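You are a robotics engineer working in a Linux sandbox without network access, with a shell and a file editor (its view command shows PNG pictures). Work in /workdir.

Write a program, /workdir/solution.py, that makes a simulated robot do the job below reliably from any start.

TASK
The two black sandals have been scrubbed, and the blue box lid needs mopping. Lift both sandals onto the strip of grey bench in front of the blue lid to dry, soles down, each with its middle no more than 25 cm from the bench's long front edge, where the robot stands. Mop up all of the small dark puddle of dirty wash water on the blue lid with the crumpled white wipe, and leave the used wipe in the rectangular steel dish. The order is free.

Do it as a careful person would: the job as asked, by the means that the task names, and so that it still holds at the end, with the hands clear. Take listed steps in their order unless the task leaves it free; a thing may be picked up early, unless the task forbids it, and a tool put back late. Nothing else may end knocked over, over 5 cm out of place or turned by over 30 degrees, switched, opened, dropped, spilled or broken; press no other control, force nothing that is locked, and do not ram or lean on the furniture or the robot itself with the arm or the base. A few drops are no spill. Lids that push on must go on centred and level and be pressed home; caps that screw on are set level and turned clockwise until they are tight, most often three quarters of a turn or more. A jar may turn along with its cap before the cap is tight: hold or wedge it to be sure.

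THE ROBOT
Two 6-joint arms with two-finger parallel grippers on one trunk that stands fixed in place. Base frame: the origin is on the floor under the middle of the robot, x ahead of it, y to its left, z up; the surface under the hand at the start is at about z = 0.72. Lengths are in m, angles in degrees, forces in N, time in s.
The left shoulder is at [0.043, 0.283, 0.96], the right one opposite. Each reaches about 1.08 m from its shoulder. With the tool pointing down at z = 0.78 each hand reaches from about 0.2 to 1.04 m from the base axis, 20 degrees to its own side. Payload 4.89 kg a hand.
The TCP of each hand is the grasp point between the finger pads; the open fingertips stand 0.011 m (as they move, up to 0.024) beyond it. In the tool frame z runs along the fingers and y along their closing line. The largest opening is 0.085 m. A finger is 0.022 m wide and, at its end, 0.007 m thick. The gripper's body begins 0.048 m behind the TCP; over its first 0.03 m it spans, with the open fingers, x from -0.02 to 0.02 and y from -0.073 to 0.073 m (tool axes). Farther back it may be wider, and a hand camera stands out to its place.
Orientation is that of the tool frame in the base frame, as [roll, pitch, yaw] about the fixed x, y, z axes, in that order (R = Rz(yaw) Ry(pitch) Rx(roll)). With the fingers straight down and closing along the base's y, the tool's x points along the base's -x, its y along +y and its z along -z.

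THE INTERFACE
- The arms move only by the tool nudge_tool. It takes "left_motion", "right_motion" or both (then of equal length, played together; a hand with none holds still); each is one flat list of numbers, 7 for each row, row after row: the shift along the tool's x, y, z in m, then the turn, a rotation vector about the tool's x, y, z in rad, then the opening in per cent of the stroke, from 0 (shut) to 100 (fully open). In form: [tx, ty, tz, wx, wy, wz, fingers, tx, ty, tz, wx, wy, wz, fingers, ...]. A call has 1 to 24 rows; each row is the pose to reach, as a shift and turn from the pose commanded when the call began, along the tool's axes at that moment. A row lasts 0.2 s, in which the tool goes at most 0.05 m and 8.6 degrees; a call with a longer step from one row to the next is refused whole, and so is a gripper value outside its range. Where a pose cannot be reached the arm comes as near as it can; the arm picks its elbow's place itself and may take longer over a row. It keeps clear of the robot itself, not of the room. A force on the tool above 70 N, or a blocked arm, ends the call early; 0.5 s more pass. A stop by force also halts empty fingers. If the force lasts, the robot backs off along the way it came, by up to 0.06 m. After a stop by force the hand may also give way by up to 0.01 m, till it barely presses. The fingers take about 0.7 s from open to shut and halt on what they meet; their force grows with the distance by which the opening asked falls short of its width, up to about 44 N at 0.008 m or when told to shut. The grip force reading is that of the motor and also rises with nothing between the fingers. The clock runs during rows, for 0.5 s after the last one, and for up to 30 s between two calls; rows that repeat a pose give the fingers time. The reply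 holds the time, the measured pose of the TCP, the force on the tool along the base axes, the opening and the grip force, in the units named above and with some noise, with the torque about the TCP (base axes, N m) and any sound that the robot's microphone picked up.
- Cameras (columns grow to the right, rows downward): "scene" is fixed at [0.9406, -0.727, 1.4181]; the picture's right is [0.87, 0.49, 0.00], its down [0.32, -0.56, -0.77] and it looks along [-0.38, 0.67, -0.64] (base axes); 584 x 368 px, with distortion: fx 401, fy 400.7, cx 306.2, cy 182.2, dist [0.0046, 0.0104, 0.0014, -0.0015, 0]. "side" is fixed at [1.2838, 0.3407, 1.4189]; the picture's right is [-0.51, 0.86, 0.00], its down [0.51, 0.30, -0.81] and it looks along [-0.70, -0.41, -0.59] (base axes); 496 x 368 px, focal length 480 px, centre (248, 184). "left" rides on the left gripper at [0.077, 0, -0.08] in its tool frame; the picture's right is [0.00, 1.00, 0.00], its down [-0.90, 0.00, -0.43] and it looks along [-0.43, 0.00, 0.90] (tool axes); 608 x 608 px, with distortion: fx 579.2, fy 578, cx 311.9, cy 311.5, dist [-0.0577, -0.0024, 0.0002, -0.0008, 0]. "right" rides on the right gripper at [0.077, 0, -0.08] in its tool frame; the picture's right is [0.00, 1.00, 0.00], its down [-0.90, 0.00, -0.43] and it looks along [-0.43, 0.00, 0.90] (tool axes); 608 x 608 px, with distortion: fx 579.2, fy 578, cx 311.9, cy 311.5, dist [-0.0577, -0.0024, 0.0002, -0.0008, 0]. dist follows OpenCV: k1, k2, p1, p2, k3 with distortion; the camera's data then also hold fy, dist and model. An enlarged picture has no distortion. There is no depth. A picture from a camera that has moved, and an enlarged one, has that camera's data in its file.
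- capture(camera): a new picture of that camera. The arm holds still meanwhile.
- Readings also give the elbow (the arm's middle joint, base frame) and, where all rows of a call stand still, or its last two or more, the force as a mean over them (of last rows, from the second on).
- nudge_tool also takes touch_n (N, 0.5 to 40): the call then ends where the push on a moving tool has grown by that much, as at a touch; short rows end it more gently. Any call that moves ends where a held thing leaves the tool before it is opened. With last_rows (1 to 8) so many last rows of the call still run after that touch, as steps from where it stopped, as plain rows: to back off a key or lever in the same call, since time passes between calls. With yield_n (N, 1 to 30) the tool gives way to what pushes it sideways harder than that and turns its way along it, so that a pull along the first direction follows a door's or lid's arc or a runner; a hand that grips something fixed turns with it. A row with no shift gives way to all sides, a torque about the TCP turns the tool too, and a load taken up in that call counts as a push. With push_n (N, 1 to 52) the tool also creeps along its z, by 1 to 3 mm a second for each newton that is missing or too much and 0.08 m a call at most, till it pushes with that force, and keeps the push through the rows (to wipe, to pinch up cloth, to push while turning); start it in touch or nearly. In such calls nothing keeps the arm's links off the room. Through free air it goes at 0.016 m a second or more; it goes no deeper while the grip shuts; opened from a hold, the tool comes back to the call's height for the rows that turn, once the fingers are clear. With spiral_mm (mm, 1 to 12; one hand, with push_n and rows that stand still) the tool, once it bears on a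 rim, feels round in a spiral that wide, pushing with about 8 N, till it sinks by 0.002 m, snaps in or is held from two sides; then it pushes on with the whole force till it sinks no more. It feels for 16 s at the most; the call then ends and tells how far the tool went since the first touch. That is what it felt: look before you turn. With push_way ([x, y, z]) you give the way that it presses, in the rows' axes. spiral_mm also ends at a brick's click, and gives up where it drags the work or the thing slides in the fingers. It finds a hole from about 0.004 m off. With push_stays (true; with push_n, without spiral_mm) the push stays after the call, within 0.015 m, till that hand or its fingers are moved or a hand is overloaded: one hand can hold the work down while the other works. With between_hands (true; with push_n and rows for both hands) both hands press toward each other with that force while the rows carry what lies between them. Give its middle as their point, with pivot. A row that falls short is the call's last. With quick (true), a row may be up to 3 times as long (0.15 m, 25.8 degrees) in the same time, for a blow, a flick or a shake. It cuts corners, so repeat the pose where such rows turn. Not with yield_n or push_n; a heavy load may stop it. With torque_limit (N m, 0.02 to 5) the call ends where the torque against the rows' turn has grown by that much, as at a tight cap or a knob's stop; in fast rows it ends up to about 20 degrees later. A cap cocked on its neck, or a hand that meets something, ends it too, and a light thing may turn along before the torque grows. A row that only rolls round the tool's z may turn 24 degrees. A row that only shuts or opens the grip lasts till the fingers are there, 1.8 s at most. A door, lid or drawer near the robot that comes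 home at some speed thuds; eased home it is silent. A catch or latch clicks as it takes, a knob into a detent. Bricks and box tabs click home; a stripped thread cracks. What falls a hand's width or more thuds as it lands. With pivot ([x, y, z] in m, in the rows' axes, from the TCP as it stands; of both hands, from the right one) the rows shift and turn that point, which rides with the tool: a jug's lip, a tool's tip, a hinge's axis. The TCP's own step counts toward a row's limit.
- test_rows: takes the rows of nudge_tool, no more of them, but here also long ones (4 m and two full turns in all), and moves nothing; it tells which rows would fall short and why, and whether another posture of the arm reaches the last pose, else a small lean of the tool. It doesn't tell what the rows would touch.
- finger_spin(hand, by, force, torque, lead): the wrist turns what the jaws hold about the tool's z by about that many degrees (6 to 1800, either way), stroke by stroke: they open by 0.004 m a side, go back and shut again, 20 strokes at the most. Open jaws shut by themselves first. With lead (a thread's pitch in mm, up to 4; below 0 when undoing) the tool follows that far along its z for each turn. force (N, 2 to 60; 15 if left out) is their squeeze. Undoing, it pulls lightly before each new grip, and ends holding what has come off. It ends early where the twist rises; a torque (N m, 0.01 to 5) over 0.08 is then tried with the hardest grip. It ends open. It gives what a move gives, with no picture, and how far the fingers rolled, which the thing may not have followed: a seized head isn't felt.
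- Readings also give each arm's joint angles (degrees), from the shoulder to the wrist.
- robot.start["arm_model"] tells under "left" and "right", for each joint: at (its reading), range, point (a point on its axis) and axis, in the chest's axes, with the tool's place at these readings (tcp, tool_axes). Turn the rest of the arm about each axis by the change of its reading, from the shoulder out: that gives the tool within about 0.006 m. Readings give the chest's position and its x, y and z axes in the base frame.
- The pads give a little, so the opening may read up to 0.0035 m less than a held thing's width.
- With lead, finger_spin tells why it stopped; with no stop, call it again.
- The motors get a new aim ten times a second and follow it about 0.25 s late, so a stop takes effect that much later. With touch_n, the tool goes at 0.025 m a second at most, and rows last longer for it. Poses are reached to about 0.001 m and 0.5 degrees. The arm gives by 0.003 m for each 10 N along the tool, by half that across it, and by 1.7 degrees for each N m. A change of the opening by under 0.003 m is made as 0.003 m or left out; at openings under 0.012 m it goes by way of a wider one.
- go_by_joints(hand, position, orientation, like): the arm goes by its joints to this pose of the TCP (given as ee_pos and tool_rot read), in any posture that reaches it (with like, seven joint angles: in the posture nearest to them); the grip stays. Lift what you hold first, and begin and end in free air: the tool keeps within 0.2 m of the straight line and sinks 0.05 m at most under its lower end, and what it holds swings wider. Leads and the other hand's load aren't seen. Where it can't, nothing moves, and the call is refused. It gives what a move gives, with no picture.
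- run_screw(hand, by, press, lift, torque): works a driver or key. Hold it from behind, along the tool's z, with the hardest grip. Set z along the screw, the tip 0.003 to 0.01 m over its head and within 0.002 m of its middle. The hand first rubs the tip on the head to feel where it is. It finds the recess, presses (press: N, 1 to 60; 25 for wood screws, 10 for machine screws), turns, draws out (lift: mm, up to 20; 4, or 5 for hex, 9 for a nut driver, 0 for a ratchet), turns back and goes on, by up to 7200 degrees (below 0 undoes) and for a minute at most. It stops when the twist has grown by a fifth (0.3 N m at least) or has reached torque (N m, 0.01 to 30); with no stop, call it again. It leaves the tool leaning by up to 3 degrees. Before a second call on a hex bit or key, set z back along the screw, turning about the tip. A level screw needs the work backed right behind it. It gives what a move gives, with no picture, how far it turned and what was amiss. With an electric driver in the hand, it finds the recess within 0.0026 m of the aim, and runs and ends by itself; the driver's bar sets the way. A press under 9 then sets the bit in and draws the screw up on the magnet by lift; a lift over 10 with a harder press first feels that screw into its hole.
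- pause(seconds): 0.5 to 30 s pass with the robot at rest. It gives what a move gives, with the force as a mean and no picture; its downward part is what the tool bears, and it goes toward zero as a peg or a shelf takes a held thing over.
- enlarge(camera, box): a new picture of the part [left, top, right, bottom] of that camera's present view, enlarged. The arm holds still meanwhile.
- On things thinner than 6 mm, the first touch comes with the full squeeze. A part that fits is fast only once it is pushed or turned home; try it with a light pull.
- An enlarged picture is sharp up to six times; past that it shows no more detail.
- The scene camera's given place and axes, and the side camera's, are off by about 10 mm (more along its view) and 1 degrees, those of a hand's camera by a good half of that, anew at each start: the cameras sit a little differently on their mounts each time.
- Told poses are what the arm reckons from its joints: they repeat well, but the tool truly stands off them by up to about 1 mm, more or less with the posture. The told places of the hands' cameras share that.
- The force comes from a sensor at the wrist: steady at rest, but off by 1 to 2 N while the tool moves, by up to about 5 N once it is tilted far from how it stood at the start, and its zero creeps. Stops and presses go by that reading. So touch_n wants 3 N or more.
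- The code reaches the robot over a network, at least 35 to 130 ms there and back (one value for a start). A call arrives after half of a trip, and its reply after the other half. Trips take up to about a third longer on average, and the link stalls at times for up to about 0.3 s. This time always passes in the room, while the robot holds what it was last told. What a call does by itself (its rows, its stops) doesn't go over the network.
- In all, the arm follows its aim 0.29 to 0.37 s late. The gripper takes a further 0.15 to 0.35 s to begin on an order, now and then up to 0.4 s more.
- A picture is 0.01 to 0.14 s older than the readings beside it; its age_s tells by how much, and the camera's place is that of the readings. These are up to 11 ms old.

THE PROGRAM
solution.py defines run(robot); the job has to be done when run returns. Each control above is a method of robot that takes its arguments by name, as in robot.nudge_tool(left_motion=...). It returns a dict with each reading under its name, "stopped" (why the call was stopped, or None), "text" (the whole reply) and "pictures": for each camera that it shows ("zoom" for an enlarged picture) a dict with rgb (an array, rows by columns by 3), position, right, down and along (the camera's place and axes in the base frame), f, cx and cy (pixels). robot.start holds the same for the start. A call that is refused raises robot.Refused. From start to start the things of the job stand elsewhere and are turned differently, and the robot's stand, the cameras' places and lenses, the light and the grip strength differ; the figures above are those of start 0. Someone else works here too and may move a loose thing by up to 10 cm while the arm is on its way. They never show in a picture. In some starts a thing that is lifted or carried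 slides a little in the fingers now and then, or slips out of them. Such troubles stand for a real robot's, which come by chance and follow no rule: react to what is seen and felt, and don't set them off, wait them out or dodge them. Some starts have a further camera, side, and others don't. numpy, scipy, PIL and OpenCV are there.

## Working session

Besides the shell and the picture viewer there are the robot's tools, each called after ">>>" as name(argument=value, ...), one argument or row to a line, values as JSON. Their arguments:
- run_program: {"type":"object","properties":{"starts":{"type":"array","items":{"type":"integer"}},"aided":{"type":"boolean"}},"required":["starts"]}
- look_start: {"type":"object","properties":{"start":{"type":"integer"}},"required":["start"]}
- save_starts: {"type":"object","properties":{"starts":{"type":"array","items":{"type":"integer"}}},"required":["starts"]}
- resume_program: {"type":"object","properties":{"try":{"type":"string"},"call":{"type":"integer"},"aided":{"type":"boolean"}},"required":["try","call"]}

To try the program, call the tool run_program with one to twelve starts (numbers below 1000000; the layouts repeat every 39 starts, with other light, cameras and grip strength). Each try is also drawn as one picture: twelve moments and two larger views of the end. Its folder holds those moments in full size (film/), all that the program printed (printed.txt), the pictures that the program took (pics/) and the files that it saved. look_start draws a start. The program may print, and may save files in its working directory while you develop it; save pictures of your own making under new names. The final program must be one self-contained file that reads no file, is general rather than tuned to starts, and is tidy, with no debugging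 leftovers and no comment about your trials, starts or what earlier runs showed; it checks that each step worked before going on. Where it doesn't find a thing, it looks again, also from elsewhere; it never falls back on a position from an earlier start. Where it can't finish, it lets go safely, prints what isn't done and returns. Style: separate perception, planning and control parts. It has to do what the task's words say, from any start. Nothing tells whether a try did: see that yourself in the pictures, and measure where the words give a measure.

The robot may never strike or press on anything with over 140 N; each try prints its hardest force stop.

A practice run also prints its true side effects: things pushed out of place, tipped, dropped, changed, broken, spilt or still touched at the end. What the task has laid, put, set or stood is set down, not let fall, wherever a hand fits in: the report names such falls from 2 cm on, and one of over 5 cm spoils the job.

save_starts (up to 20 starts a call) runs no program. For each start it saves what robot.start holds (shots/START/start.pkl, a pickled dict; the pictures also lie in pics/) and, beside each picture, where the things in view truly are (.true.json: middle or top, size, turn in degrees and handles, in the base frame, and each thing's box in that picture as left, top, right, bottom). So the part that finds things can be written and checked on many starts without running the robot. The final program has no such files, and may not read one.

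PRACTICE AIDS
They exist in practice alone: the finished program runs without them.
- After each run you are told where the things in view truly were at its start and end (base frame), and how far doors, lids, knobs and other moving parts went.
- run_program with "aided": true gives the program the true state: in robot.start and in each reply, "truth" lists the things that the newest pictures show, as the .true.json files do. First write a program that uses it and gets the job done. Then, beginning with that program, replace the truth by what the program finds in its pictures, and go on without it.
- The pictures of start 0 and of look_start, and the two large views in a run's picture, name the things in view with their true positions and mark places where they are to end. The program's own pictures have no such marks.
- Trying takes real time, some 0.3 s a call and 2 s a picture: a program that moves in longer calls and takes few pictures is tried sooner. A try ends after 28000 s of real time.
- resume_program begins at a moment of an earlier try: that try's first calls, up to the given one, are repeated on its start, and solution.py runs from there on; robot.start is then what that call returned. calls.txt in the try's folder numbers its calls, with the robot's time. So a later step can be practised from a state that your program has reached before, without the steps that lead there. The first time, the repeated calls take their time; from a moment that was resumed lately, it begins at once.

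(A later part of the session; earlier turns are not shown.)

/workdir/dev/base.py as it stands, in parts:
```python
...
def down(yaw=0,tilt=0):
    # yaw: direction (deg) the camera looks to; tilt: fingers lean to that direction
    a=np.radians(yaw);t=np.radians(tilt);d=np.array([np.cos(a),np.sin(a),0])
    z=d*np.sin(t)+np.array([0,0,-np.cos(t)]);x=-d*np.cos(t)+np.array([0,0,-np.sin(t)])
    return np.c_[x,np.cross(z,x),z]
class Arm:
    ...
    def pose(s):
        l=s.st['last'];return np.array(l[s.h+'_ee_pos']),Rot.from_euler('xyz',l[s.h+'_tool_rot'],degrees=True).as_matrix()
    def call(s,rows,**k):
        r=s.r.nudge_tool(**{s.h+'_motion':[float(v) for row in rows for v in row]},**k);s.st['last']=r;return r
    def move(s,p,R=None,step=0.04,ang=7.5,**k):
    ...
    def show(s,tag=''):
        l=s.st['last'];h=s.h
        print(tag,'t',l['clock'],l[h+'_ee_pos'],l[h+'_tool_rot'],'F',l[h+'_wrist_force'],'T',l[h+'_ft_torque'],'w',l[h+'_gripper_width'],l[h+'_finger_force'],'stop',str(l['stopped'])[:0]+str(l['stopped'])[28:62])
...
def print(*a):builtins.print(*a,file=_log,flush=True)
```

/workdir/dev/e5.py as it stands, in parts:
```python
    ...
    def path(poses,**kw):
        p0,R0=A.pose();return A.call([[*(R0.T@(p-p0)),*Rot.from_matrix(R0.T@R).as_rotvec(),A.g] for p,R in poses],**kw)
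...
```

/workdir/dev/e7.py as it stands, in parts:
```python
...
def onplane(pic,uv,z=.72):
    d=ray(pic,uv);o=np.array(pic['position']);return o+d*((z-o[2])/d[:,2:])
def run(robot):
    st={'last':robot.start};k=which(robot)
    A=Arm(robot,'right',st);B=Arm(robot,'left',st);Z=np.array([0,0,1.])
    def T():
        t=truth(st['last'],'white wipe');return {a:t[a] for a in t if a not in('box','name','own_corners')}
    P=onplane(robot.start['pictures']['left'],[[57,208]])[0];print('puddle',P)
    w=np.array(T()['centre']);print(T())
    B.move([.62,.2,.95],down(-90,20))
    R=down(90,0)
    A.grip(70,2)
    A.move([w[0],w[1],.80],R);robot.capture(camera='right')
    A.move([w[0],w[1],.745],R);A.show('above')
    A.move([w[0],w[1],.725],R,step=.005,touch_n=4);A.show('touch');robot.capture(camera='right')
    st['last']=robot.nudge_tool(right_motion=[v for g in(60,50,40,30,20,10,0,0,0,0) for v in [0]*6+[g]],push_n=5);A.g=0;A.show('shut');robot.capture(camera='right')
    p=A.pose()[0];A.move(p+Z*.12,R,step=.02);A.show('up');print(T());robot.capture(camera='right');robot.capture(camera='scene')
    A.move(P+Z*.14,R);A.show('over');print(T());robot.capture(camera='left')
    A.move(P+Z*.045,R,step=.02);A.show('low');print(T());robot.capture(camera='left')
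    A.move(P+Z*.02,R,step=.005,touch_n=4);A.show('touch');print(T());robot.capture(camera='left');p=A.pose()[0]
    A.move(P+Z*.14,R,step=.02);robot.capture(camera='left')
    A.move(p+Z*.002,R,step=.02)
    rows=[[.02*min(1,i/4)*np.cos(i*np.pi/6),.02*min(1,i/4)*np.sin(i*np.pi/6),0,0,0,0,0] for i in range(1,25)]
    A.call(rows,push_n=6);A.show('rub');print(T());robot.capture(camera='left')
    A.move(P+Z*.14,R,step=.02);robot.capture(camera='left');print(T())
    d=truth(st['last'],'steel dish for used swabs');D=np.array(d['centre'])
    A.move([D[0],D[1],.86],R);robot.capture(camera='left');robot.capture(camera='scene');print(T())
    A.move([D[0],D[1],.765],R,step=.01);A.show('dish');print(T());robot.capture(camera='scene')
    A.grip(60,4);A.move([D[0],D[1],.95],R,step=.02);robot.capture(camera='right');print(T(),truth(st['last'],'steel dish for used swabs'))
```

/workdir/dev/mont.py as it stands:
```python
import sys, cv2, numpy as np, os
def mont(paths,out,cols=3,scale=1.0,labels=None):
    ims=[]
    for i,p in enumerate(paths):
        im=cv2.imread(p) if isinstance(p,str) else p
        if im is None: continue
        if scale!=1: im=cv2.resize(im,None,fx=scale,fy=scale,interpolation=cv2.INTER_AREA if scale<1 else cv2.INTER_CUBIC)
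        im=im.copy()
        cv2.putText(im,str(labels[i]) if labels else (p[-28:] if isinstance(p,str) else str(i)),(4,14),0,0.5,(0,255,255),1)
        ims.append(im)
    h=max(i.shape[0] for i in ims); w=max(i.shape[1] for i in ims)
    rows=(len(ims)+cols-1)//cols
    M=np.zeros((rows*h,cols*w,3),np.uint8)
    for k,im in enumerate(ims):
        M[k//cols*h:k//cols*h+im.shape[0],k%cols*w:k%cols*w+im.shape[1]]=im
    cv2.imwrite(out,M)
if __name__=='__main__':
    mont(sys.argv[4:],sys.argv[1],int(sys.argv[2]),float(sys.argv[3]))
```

View /workdir/view/a.png

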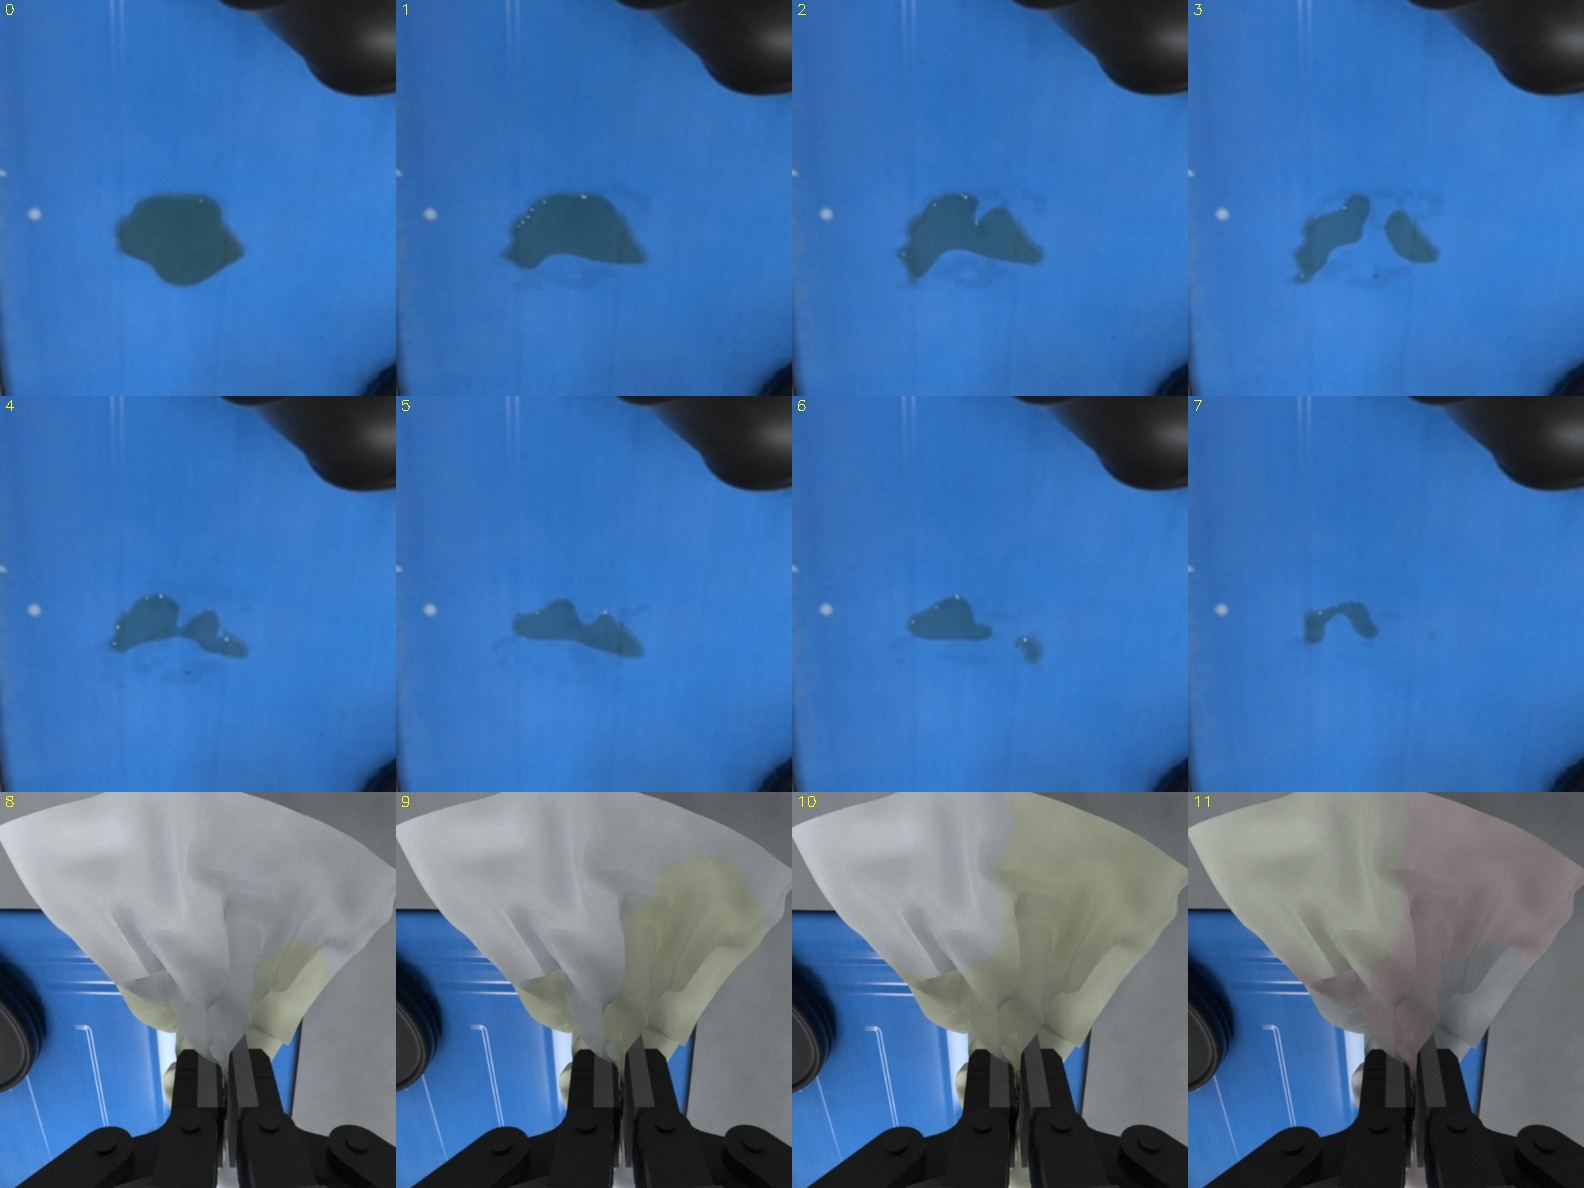

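```bash
cd /workdir && cat > dev/e10.py <<'EOF'
MODE=0
def run(robot):
    st={'last':robot.start}
    A=Arm(robot,'right',st);B=Arm(robot,'left',st);Z=np.array([0,0,1.]);A.g=0
    P=np.array([0.6842,0.0302,0.72]);R=down(90,0)
    H=np.array([.66,-.12,.84])
    A.move(H,R)
    B.move([.66,.23,.92],down(-90,10))
    def look():
        p=A.pose()[0];A.move([p[0],p[1],.80],R);A.move(H,R);robot.capture(camera='left');robot.capture(camera='right')
    robot.capture(camera='left')
    if MODE==0:
      for ds in[[(0,0)],[(0,0)],[(0.008,0.008)],[(-.008,.008)],[(-.016,0),(.016,0),(0,.016),(0,-.016)],[(.012,.012),(-.012,.012),(.012,-.012),(-.012,-.012)],[(x,y) for x in(-.016,0,.016) for y in(-.008,.008,.024)]]:
        for dx,dy in ds:
          A.move(P+[dx,dy,.045],R);A.move(P+[dx,dy,.022],R,step=.005)
          st['last']=robot.pause(seconds=1);A.show('end');A.move(P+[dx,dy,.045],R)
        look()
    else:
      R=down(90,-30)
      for ds in[[(0,0)],[(0,0)],[(0.008,0.008)],[(-.008,.008)],[(-.016,0),(.016,0),(0,.016),(0,-.016)],[(.012,.012),(-.012,.012),(.012,-.012),(-.012,-.012)],[(x,y) for x in(-.016,0,.016) for y in(-.008,.008,.024)]]:
        for dx,dy in ds:
          A.move(P+[dx,dy+.05,.085],R);A.move(P+[dx,dy+.05,.029],R,step=.01)
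          st['last']=robot.pause(seconds=1);A.show('end');A.move(P+[dx,dy+.05,.085],R)
        look()
EOF
cat dev/base.py dev/e10.py > solution.py
```

```text
(no output)
```

>>> resume_program(
  try="009_start0",
  call=13,
)

```text
start 0: the program ran to its end; ended at 160 s after 115 calls; force stops 0; side effects: wipe is still touched; picture: runs/012_start0/film.png
truly, at the start (base frame, m): black right sandal middle [0.716, 0.209, 0.76], turned 136.0 degrees; bench front top [0.378, 0.12, 0.72], turned -90.0 degrees; black left sandal middle [0.901, -0.095, 0.76], turned 173.0 degrees; white wipe middle [0.759, -0.385, 0.731], its own corners [[0.755, -0.305, 0.727], [0.687, -0.45, 0.722], [0.801, -0.483, 0.72], [0.78, -0.311, 0.725]], 61% lying open; steel dish for used swabs middle [0.364, -0.24, 0.729], turned 131.0 degrees; steel pump dish middle [0.93, 0.192, 0.815], slid to -0.0 (shut 0.0, open 0.006); steel pump collar middle [0.93, 0.192, 0.768], turned -81.0 degrees; pale blue toothbrush middle [0.72, 0.4, 0.727], turned 0.0 degrees; cotton swab middle [0.868, 0.339, 0.747], turned -74.0 degrees; cotton swab middle [0.867, 0.334, 0.741], turned -66.0 degrees; cotton swab middle [0.865, 0.345, 0.743], turned -99.0 degrees; cotton swab middle [0.87, 0.344, 0.743], turned -99.0 degrees; cotton swab middle [0.871, 0.336, 0.741], turned -66.0 degrees; cotton swab middle [0.871, 0.33, 0.735], turned -51.0 degrees; cotton swab middle [0.876, 0.347, 0.746], turned -99.0 degrees; cotton swab middle [0.875, 0.34, 0.741], turned -66.0 degrees
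truly, at the end (base frame, m): black right sandal middle [0.716, 0.209, 0.76], turned 136.0 degrees; bench front top [0.378, 0.12, 0.72], turned -90.0 degrees; black left sandal middle [0.901, -0.095, 0.76], turned 173.0 degrees; white wipe middle [0.659, -0.121, 0.827], its own corners [[0.643, -0.049, 0.828], [0.609, -0.178, 0.807], [0.72, -0.192, 0.814], [0.67, -0.056, 0.827]], 39% lying open; steel dish for used swabs middle [0.364, -0.24, 0.729], turned 131.0 degrees; pale blue toothbrush middle [0.72, 0.4, 0.727], turned 0.0 degrees; steel pump dish middle [0.93, 0.192, 0.815], slid to -0.0 (shut 0.0, open 0.006); steel pump collar middle [0.93, 0.192, 0.768], turned -81.0 degrees; clear swab tub middle [0.885, 0.342, 0.755], turned -90.0 degrees; glass pump bottle middle [0.93, 0.192, 0.76], turned -81.0 degrees; white bowl middle [0.918, 0.08, 0.75], turned -90.0 degrees; yellow hand brush middle [0.44, 0.5, 0.732], turned -90.0 degrees
truly, parts that move: steel pump dish slides from 0 (shut) to 6 (open) mm: -0 at the start, -0 to -0 on the way, -0 at the end
```

```bash
cd /workdir && head -3 runs/012_start0/log.txt; cat > dev/showmop.py <<'EOF'
import cv2,sys,glob
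sys.path.insert(0,'dev')
from mont import mont
d=sys.argv[1]
L=sorted(glob.glob(d+'/pics/*left.png'))[-8:];R=sorted(glob.glob(d+'/pics/*right.png'))[-7:]
ims=[cv2.resize(cv2.imread(f)[300:520,240:460],None,fx=1.5,fy=1.5,interpolation=cv2.INTER_CUBIC) for f in L]+[cv2.resize(cv2.imread(f),(330,330)) for f in R[::2]]
mont(ims,sys.argv[2],4,1)
EOF
python3 dev/showmop.py runs/012_start0 view/a.png; sed -i 's/^MODE=0/MODE=1/' dev/e10.py; cat dev/base.py dev/e10.py > solution.py
```

```text
end t 33.1 [0.6847, 0.0301, 0.7455] [180.0, 0.1, -90.1] F [-1.8, -1.0, 6.4] T [-0.03, 0.01, -0.01] w 0.002 31.3 stop 
end t 41.6 [0.6836, 0.0303, 0.7456] [-180.0, -0.1, -90.0] F [-1.4, -0.5, 7.0] T [-0.07, 0.05, 0.01] w 0.002 30.8 stop 
end t 50.1 [0.6928, 0.0386, 0.7453] [-179.8, 0.2, -90.1] F [-1.7, -0.3, 7.7] T [-0.09, 0.01, 0.0] w 0.002 30.7 stop 
```

View /workdir/view/a.png

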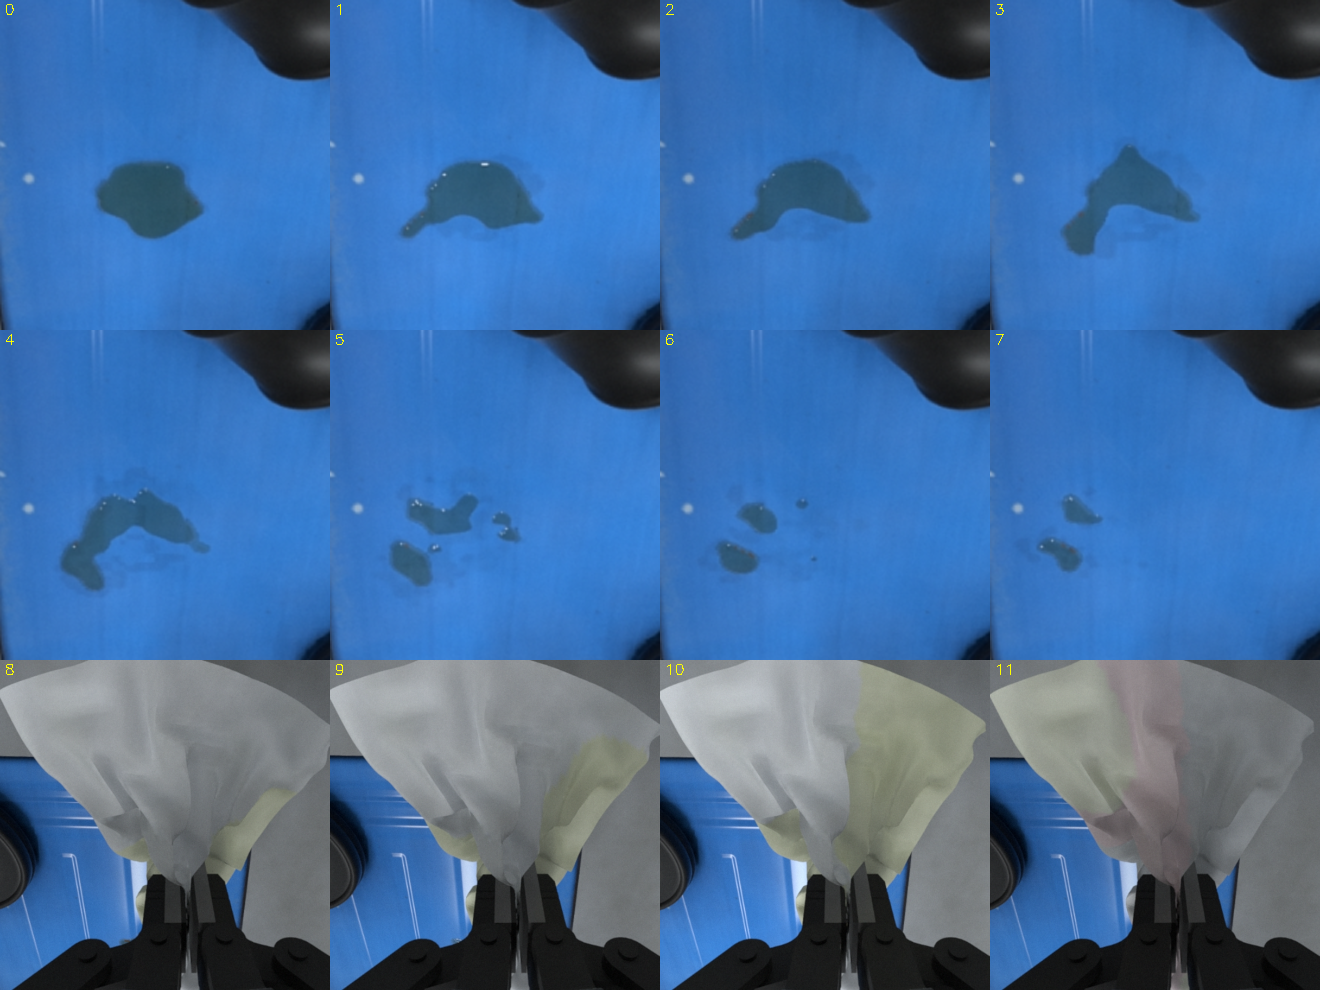

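>>> resume_program(
  try="009_start0",
  call=13,
)

```text
start 0: the program ran to its end; ended at 143 s after 115 calls; force stops 0; side effects: wipe is still touched; picture: runs/013_start0/film.png
truly, at the start (base frame, m): black right sandal middle [0.716, 0.209, 0.76], turned 136.0 degrees; bench front top [0.378, 0.12, 0.72], turned -90.0 degrees; black left sandal middle [0.901, -0.095, 0.76], turned 173.0 degrees; white wipe middle [0.759, -0.385, 0.731], its own corners [[0.755, -0.305, 0.727], [0.687, -0.45, 0.722], [0.801, -0.483, 0.72], [0.78, -0.311, 0.725]], 61% lying open; steel dish for used swabs middle [0.364, -0.24, 0.729], turned 131.0 degrees; steel pump dish middle [0.93, 0.192, 0.815], slid to -0.0 (shut 0.0, open 0.006); steel pump collar middle [0.93, 0.192, 0.768], turned -81.0 degrees; pale blue toothbrush middle [0.72, 0.4, 0.727], turned 0.0 degrees; cotton swab middle [0.868, 0.339, 0.747], turned -74.0 degrees; cotton swab middle [0.867, 0.334, 0.741], turned -66.0 degrees; cotton swab middle [0.865, 0.345, 0.743], turned -99.0 degrees; cotton swab middle [0.87, 0.344, 0.743], turned -99.0 degrees; cotton swab middle [0.871, 0.336, 0.741], turned -66.0 degrees; cotton swab middle [0.871, 0.33, 0.735], turned -51.0 degrees; cotton swab middle [0.876, 0.347, 0.746], turned -99.0 degrees; cotton swab middle [0.875, 0.34, 0.741], turned -66.0 degrees
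truly, at the end (base frame, m): black right sandal middle [0.716, 0.209, 0.76], turned 136.0 degrees; bench front top [0.378, 0.12, 0.72], turned -90.0 degrees; black left sandal middle [0.901, -0.095, 0.76], turned 173.0 degrees; white wipe middle [0.659, -0.126, 0.829], its own corners [[0.643, -0.058, 0.801], [0.605, -0.181, 0.846], [0.719, -0.197, 0.857], [0.67, -0.065, 0.803]], 33% lying open; steel dish for used swabs middle [0.364, -0.24, 0.729], turned 131.0 degrees; pale blue toothbrush middle [0.72, 0.4, 0.727], turned 0.0 degrees; steel pump dish middle [0.93, 0.192, 0.815], slid to -0.0 (shut 0.0, open 0.006); steel pump collar middle [0.93, 0.192, 0.768], turned -81.0 degrees; clear swab tub middle [0.885, 0.342, 0.755], turned -90.0 degrees; glass pump bottle middle [0.93, 0.192, 0.76], turned -81.0 degrees; white bowl middle [0.918, 0.08, 0.75], turned -90.0 degrees
truly, parts that move: steel pump dish slides from 0 (shut) to 6 (open) mm: -0 at the start, -0 to -0 on the way, -0 at the end
```

```bash
cd /workdir && head -3 runs/013_start0/log.txt; python3 dev/showmop.py runs/013_start0 view/a.png
```

```text
end t 32.4 [0.6791, 0.0442, 0.8105] [-179.9, -24.7, -90.0] F [0.4, -0.4, 0.4] T [0.12, 0.01, -0.02] w 0.002 30.6 stop 
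end t 40.3 [0.6762, 0.0195, 0.8157] [-180.0, -30.0, -89.8] F [0.0, 0.2, 0.2] T [0.02, -0.06, 0.0] w 0.002 30.9 stop 
end t 48.0 [0.6823, 0.0206, 0.8166] [180.0, -30.0, -90.3] F [0.1, -0.3, 0.2] T [0.09, -0.05, -0.01] w 0.002 30.9 stop 
```

View /workdir/view/a.png

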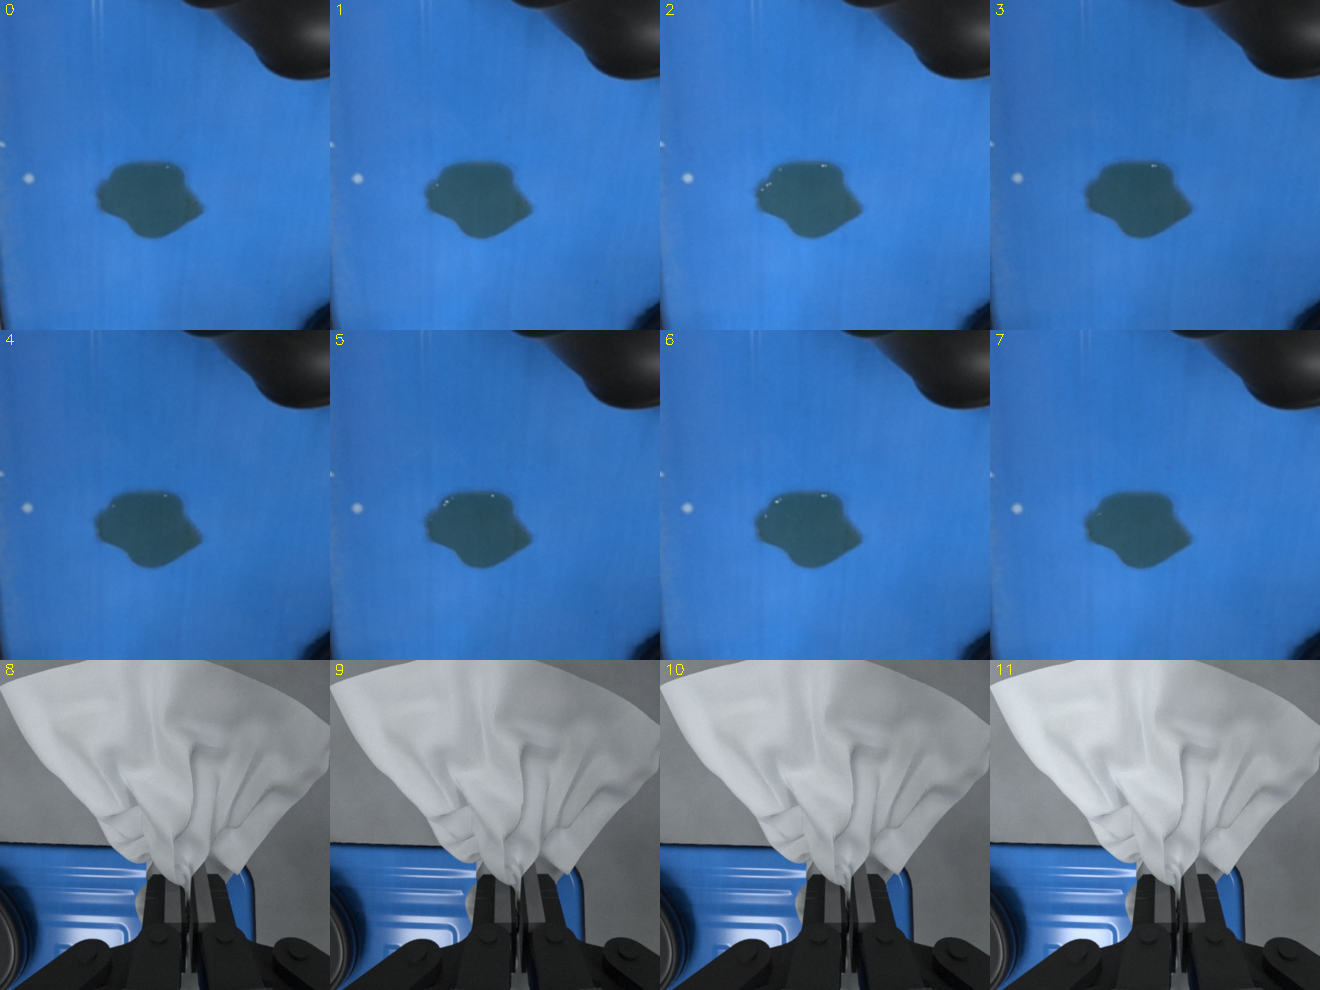

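```bash
cd /workdir && cat > dev/e11.py <<'EOF'
def run(robot):
    st={'last':robot.start}
    A=Arm(robot,'right',st);B=Arm(robot,'left',st);Z=np.array([0,0,1.]);A.g=0
    P=np.array([0.6842,0.0302,0.72]);R=down(90,25)
    H=np.array([.66,-.12,.84])
    A.move(H,R)
    B.move([.66,.23,.92],down(-90,10))
    def look():
        p=A.pose()[0];A.move([p[0],p[1],.80],R);A.move(H,R);robot.capture(camera='left');robot.capture(camera='right')
    robot.capture(camera='left')
    for ds in[[(0,0)],[(0,0)],[(0.008,0.008)],[(-.008,.008)],[(-.016,0),(.016,0),(0,.016),(0,-.016)],[(.012,.012),(-.012,.012),(.012,-.012),(-.012,-.012)],[(x,y) for x in(-.016,0,.016) for y in(-.008,.008,.024)]]:
        for dx,dy in ds:
          A.move(P+[dx,dy+.035,.075],R);A.move(P+[dx,dy+.035,.029],R,step=.01)
          st['last']=robot.pause(seconds=1);A.show('end')
          if len(ds)==1:robot.capture(camera='side')
          A.move(P+[dx,dy+.035,.075],R)
        look()
EOF
cat dev/base.py dev/e11.py > solution.py
```

```text
(no output)
```

>>> resume_program(
  try="009_start0",
  call=13,
)

```text
start 0: the program ran to its end; ended at 166 s after 119 calls; force stops 0; side effects: wipe is still touched; picture: runs/014_start0/film.png
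truly, at the start (base frame, m): black right sandal middle [0.716, 0.209, 0.76], turned 136.0 degrees; bench front top [0.378, 0.12, 0.72], turned -90.0 degrees; black left sandal middle [0.901, -0.095, 0.76], turned 173.0 degrees; white wipe middle [0.759, -0.385, 0.731], its own corners [[0.755, -0.305, 0.727], [0.687, -0.45, 0.722], [0.801, -0.483, 0.72], [0.78, -0.311, 0.725]], 61% lying open; steel dish for used swabs middle [0.364, -0.24, 0.729], turned 131.0 degrees; steel pump dish middle [0.93, 0.192, 0.815], slid to -0.0 (shut 0.0, open 0.006); steel pump collar middle [0.93, 0.192, 0.768], turned -81.0 degrees; pale blue toothbrush middle [0.72, 0.4, 0.727], turned 0.0 degrees; cotton swab middle [0.868, 0.339, 0.747], turned -74.0 degrees; cotton swab middle [0.867, 0.334, 0.741], turned -66.0 degrees; cotton swab middle [0.865, 0.345, 0.743], turned -99.0 degrees; cotton swab middle [0.87, 0.344, 0.743], turned -99.0 degrees; cotton swab middle [0.871, 0.336, 0.741], turned -66.0 degrees; cotton swab middle [0.871, 0.33, 0.735], turned -51.0 degrees; cotton swab middle [0.876, 0.347, 0.746], turned -99.0 degrees; cotton swab middle [0.875, 0.34, 0.741], turned -66.0 degrees
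truly, at the end (base frame, m): black right sandal middle [0.716, 0.209, 0.76], turned 136.0 degrees; bench front top [0.378, 0.12, 0.72], turned -90.0 degrees; black left sandal middle [0.901, -0.095, 0.76], turned 173.0 degrees; white wipe middle [0.659, -0.116, 0.826], its own corners [[0.646, -0.049, 0.852], [0.606, -0.163, 0.801], [0.703, -0.185, 0.782], [0.672, -0.057, 0.846]], 36% lying open; steel dish for used swabs middle [0.364, -0.24, 0.729], turned 131.0 degrees; pale blue toothbrush middle [0.72, 0.4, 0.727], turned 0.0 degrees; steel pump dish middle [0.93, 0.192, 0.815], slid to -0.0 (shut 0.0, open 0.006); cotton swab middle [0.867, 0.334, 0.741], turned -66.0 degrees; cotton swab middle [0.871, 0.336, 0.741], turned -66.0 degrees; cotton swab middle [0.871, 0.33, 0.735], turned -51.0 degrees; steel pump collar middle [0.93, 0.192, 0.768], turned -81.0 degrees; cotton swab middle [0.877, 0.325, 0.729], turned -26.0 degrees; clear swab tub middle [0.885, 0.342, 0.755], turned -90.0 degrees; cotton swab middle [0.88, 0.333, 0.734], turned -51.0 degrees; cotton swab middle [0.887, 0.346, 0.749], turned -68.0 degrees; cotton swab middle [0.891, 0.342, 0.746], turned -100.0 degrees
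truly, parts that move: steel pump dish slides from 0 (shut) to 6 (open) mm: -0 at the start, -0 to -0 on the way, -0 at the end
```

```bash
cd /workdir && head -3 runs/014_start0/log.txt; python3 dev/showmop.py runs/014_start0 view/a.png
```

```text
end t 33.0 [0.6843, 0.0657, 0.7489] [179.7, 24.9, -90.2] F [-0.7, 0.1, -0.5] T [0.02, -0.06, -0.04] w 0.002 30.6 stop 
end t 42.1 [0.6854, 0.0644, 0.7495] [-180.0, 24.9, -90.0] F [-0.2, 0.4, -0.1] T [-0.07, 0.01, -0.01] w 0.002 30.4 stop 
end t 51.2 [0.6919, 0.0729, 0.7487] [179.9, 25.3, -90.0] F [-0.7, 0.1, 0.0] T [-0.01, -0.07, -0.04] w 0.002 30.5 stop 
```

View /workdir/view/a.png

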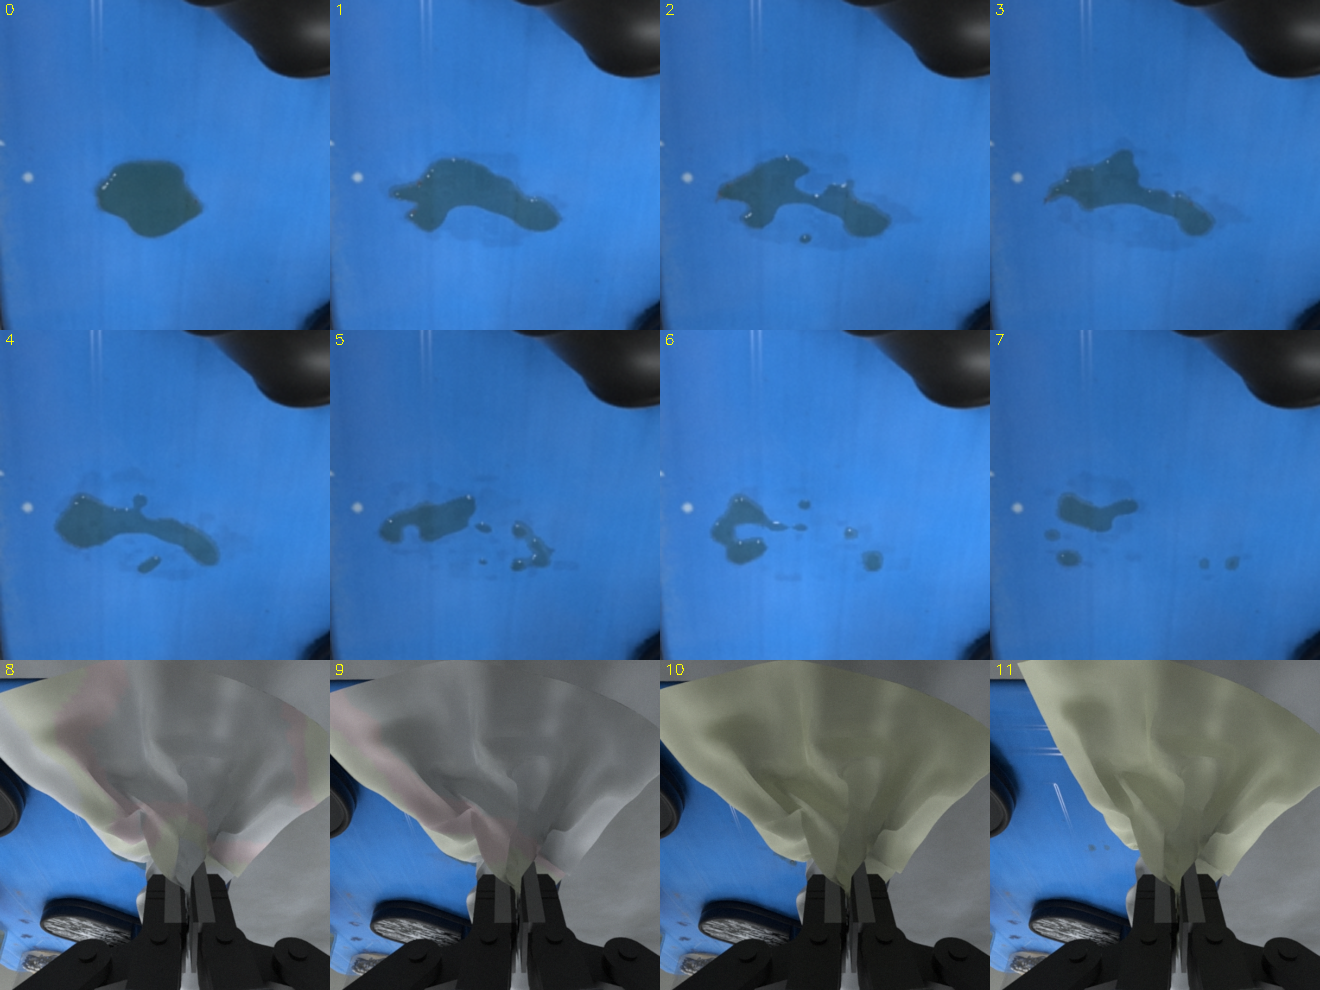

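```bash
cd /workdir && cat > dev/e12.py <<'EOF'
def run(robot):
    st={'last':robot.start}
    A=Arm(robot,'right',st);B=Arm(robot,'left',st);Z=np.array([0,0,1.]);A.g=0
    P=np.array([0.6842,0.0302,0.72]);R=down(90,0)
    H=np.array([.66,-.12,.84])
    A.move(H,R)
    B.move([.66,.23,.92],down(-90,10))
    def look():
        p=A.pose()[0];A.move([p[0],p[1],.80],R);A.move(H,R);robot.capture(camera='left');robot.capture(camera='right')
    robot.capture(camera='left')
    h=.0262
    for r0,r1 in[(.024,.016),(.016,.006),(.02,.012),(.012,0.004),(.03,.02),(.02,.01),(.01,.0)]:
        n=int(np.pi*(r0+r1)/.001);a=np.linspace(0,2*np.pi,n);r=np.linspace(r0,r1,n)
        pts=P+np.c_[r*np.cos(a),r*np.sin(a),np.full(n,h)]
        A.move(pts[0]+Z*.03,R);A.move(pts[0],R,step=.01)
        for i in range(0,n,24):
            p0,R0=A.pose()
            A.call([[*(R0.T@(q-p0)),0,0,0,0] for q in pts[i:i+24]])
        A.show('end')
        look()
EOF
cat dev/base.py dev/e12.py > solution.py
```

```text
(no output)
```

>>> resume_program(
  try="009_start0",
  call=13,
)

```text
start 0: the program ran to its end; ended at 218 s after 75 calls; force stops 0; side effects: wipe is still touched; picture: runs/015_start0/film.png
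truly, at the start (base frame, m): black right sandal middle [0.716, 0.209, 0.76], turned 136.0 degrees; bench front top [0.378, 0.12, 0.72], turned -90.0 degrees; black left sandal middle [0.901, -0.095, 0.76], turned 173.0 degrees; white wipe middle [0.759, -0.385, 0.731], its own corners [[0.755, -0.305, 0.727], [0.687, -0.45, 0.722], [0.801, -0.483, 0.72], [0.78, -0.311, 0.725]], 61% lying open; steel dish for used swabs middle [0.364, -0.24, 0.729], turned 131.0 degrees; steel pump dish middle [0.93, 0.192, 0.815], slid to -0.0 (shut 0.0, open 0.006); steel pump collar middle [0.93, 0.192, 0.768], turned -81.0 degrees; pale blue toothbrush middle [0.72, 0.4, 0.727], turned 0.0 degrees; cotton swab middle [0.868, 0.339, 0.747], turned -74.0 degrees; cotton swab middle [0.867, 0.334, 0.741], turned -66.0 degrees; cotton swab middle [0.865, 0.345, 0.743], turned -99.0 degrees; cotton swab middle [0.87, 0.344, 0.743], turned -99.0 degrees; cotton swab middle [0.871, 0.336, 0.741], turned -66.0 degrees; cotton swab middle [0.871, 0.33, 0.735], turned -51.0 degrees; cotton swab middle [0.876, 0.347, 0.746], turned -99.0 degrees; cotton swab middle [0.875, 0.34, 0.741], turned -66.0 degrees
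truly, at the end (base frame, m): black right sandal middle [0.716, 0.209, 0.76], turned 136.0 degrees; bench front top [0.378, 0.12, 0.72], turned -90.0 degrees; black left sandal middle [0.901, -0.095, 0.76], turned 173.0 degrees; white wipe middle [0.659, -0.121, 0.827], its own corners [[0.644, -0.049, 0.828], [0.607, -0.177, 0.807], [0.72, -0.192, 0.813], [0.67, -0.056, 0.828]], 39% lying open; steel dish for used swabs middle [0.364, -0.24, 0.729], turned 131.0 degrees; pale blue toothbrush middle [0.72, 0.4, 0.727], turned 0.0 degrees; steel pump dish middle [0.93, 0.192, 0.815], slid to -0.0 (shut 0.0, open 0.006); steel pump collar middle [0.93, 0.192, 0.768], turned -81.0 degrees; clear swab tub middle [0.885, 0.342, 0.755], turned -90.0 degrees; glass pump bottle middle [0.93, 0.192, 0.76], turned -81.0 degrees; white bowl middle [0.918, 0.08, 0.75], turned -90.0 degrees; yellow hand brush middle [0.44, 0.5, 0.732], turned -90.0 degrees
truly, parts that move: steel pump dish slides from 0 (shut) to 6 (open) mm: -0 at the start, -0 to -0 on the way, -0 at the end
```

```bash
cd /workdir && cat runs/015_start0/log.txt; python3 dev/showmop.py runs/015_start0 view/a.png
```

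```text
end t 60.6 [0.7004, 0.0299, 0.7461] [180.0, 0.2, -90.1] F [-0.2, -0.3, 0.3] T [0.04, -0.06, 0.0] w 0.002 30.4 stop 
end t 83.1 [0.6903, 0.0301, 0.7457] [-179.9, 0.0, -90.1] F [-0.3, -0.2, 0.5] T [-0.01, -0.08, 0.0] w 0.002 31.2 stop 
end t 112.6 [0.6956, 0.0301, 0.7462] [-179.9, 0.0, -90.1] F [0.1, -0.2, -0.2] T [0.03, 0.0, 0.0] w 0.002 31.0 stop 
end t 130.6 [0.6877, 0.0301, 0.7461] [-179.9, -0.2, -89.8] F [0.2, 0.0, 0.1] T [0.0, 0.01, -0.01] w 0.002 31.0 stop 
end t 173.1 [0.7039, 0.0305, 0.7468] [-179.9, -0.3, -89.7] F [-0.2, -0.4, 0.3] T [0.06, -0.03, 0.0] w 0.002 30.5 stop 
end t 201.3 [0.6949, 0.0304, 0.746] [-180.0, 0.1, -89.9] F [-0.3, -0.2, -0.1] T [0.0, -0.06, -0.01] w 0.002 30.8 stop 
end t 215.0 [0.6844, 0.0302, 0.7457] [-179.9, -0.1, -89.8] F [-0.4, -0.7, 0.6] T [0.08, -0.07, 0.0] w 0.002 30.6 stop 
```

View /workdir/view/a.png

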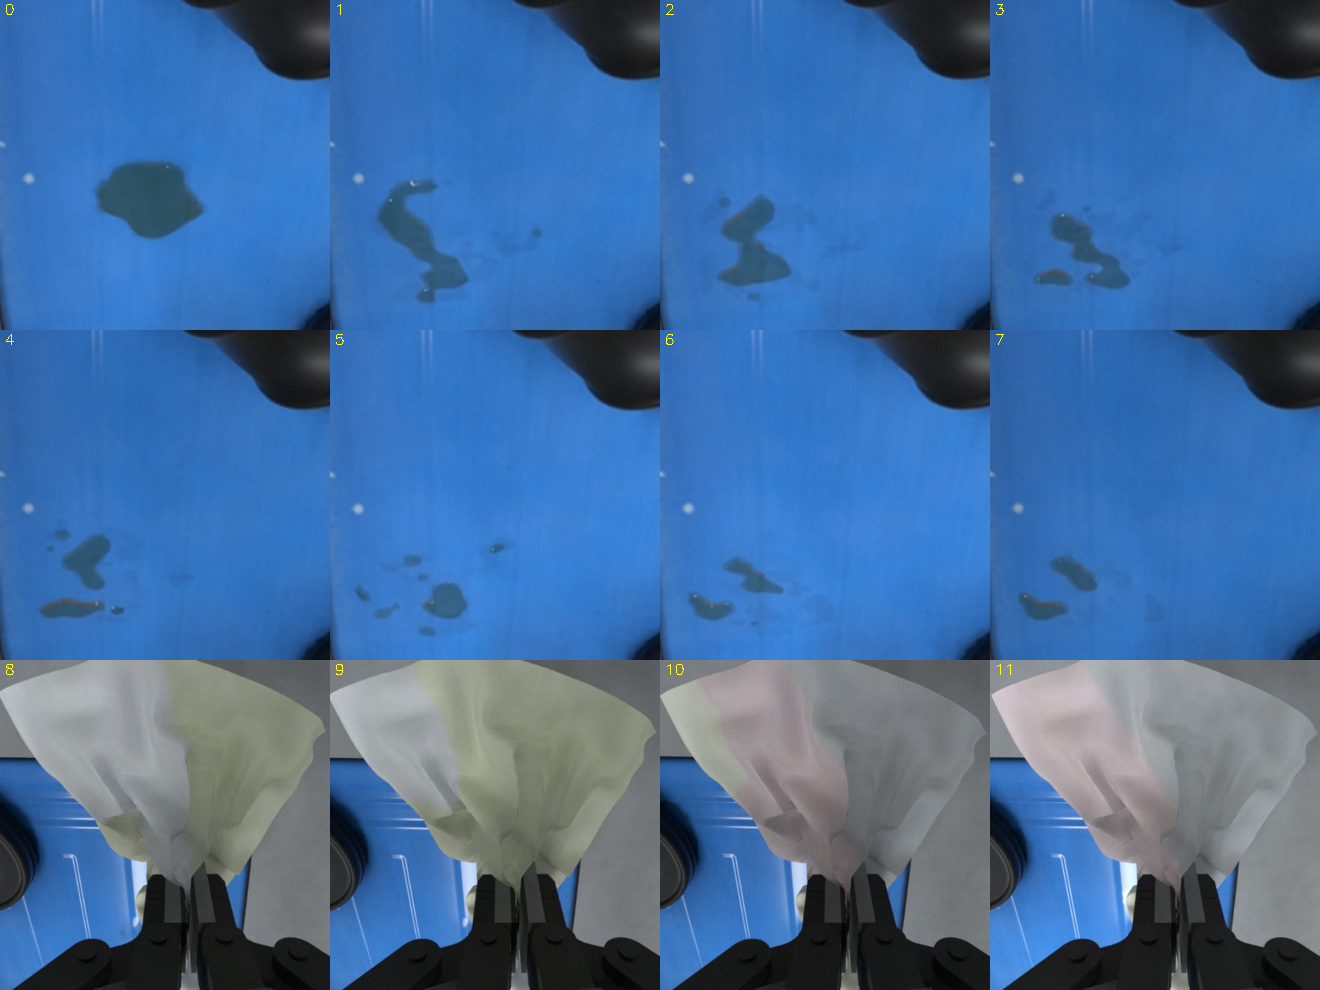

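```bash
cd /workdir && cat > dev/wetq.py <<'EOF'
import cv2,sys,glob,numpy as np
for d in sys.argv[1:]:
    L=sorted(glob.glob(d+'/pics/*left.png'))[-8:];out=[]
    for f in L:
        im=cv2.imread(f)[370:510,242:420]
        bg=cv2.medianBlur(cv2.morphologyEx(cv2.GaussianBlur(im,(0,0),1.5),cv2.MORPH_CLOSE,cv2.getStructuringElement(2,(71,71))),21).astype(float)
        I=cv2.GaussianBlur(im,(0,0),1).astype(float)
        t=np.clip((I[...,0]-70)/(bg[...,0]-70),.03,1);h=-np.log(t);h[h<0.12]=0
        out.append('%d/%d'%(h.sum(),(h>.35).sum()))
        if f==L[0]:print(I[60,100],bg[60,100])
    print(d,out)
EOF
python3 dev/wetq.py runs/011_start0 runs/012_start0 runs/014_start0 runs/015_start0
```

```text
[96. 80. 43.] [206. 124.  57.]
runs/011_start0 ['3757/2692', '2598/2389', '2004/2167', '1298/1547', '1144/1371', '972/1189', '743/891', '441/492']
[96. 80. 43.] [206. 124.  57.]
runs/012_start0 ['3757/2692', '2782/2787', '2651/2606', '2379/2651', '2193/2526', '1277/1534', '771/828', '606/650']
[99. 82. 43.] [208. 126.  61.]
runs/014_start0 ['3635/2690', '2823/3029', '2499/2748', '2318/2470', '2028/2376', '1397/1616', '957/1188', '885/987']
[96. 80. 43.] [206. 124.  57.]
runs/015_start0 ['3757/2692', '1620/1807', '1501/1590', '1194/1278', '1160/1187', '640/718', '676/746', '788/783']
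```

```bash
cd /workdir && cat > dev/e13.py <<'EOF'
from scipy.signal import fftconvolve
def proj(pic,P):
    d=P-np.array(pic['position']);z=d@np.array(pic['along']);x=d@np.array(pic['right'])/z;y=d@np.array(pic['down'])/z
    k=pic['dist'];r2=x*x+y*y;s=1+k[0]*r2+k[1]*r2*r2
    return pic['f']*(x*s+2*k[2]*x*y+k[3]*(r2+2*x*x))+pic['cx'],pic['fy']*(y*s+k[2]*(r2+2*y*y)+2*k[3]*x*y)+pic['cy']
def run(robot):
    st={'last':robot.start}
    A=Arm(robot,'right',st);B=Arm(robot,'left',st);Z=np.array([0,0,1.]);A.g=0
    P=np.array([0.6842,0.0302,0.72]);R=down(90,0)
    H=np.array([.68,-.10,.79])
    A.move(H+Z*.05,R);A.move(H,R)
    B.move([.66,.23,.92],down(-90,10))
    g=np.arange(-55,56)*.001;X,Y=np.meshgrid(g,g,indexing='ij');G=P+np.stack([X,Y,0*X],-1)
    def look():
        pic=robot.capture(camera='left')['pictures']['left'];u,v=proj(pic,G)
        im=cv2.remap(cv2.GaussianBlur(pic['rgb'],(0,0),.8),u.astype('f'),v.astype('f'),1)
        bg=cv2.medianBlur(cv2.morphologyEx(im,cv2.MORPH_CLOSE,cv2.getStructuringElement(2,(55,55))),15).astype(float)
        t=np.clip((im[...,2]-70.)/(bg[...,2]-70),.03,1);h=-np.log(t);h[h<.1]=0
        return im,h
    n=161;q=(np.arange(n)-80)*.001;U,V=np.meshgrid(q,q,indexing='ij')
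    E0=.3*np.exp(-(U*U+V*V)/2/.02**2)+.1*((abs(U)<.05)&(abs(V)<.07));num=0*U;den=0*U
    im,h=look();log=[(None,im,h)]
    for it in range(30):
        E=(cv2.GaussianBlur(num,(0,0),2)+.3*E0)/(cv2.GaussianBlur(den,(0,0),2)+.3)
        S=fftconvolve(np.minimum(h,1.),E[::-1,::-1],'same');i,j=np.unravel_index(S.argmax(),S.shape);p=G[i,j]
        A.move(p+Z*.06,R);A.move(p+Z*.0262,R,step=.012);st['last']=robot.pause(seconds=4);A.move(p+Z*.06,R,step=.02);A.move(H,R)
        im,h2=look();log.append((p,im,h2))
        def put(a):
            big=np.pad(a,80);return big[i:i+n,j:j+n]
        num=.9*num+put(np.minimum(h,1)-np.minimum(h2,1));den=.9*den+put(np.minimum(h,1));h=h2
        print(it,p-P,'%d %d'%(h.sum(),(h>.35).sum()),st['last']['clock'])
        if h.sum()<3:break
    pickle.dump((log,E),open('mop.pkl','wb'));robot.capture(camera='right')
EOF
cat dev/base.py dev/e13.py > solution.py; cat > dev/showmop2.py <<'EOF'
import cv2,sys,pickle,numpy as np
sys.path.insert(0,'dev')
from mont import mont
log,E=pickle.load(open(sys.argv[1]+'/mop.pkl','rb'))
ims=[cv2.resize(im[...,::-1],None,fx=1.6,fy=1.6,interpolation=cv2.INTER_CUBIC) for p,im,h in log]
ims.append(cv2.cvtColor(np.clip(E*200+55,0,255).astype('uint8'),cv2.COLOR_GRAY2BGR))
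mont(ims,'view/a.png',8,1)
EOF
```

```text
(no output)
```

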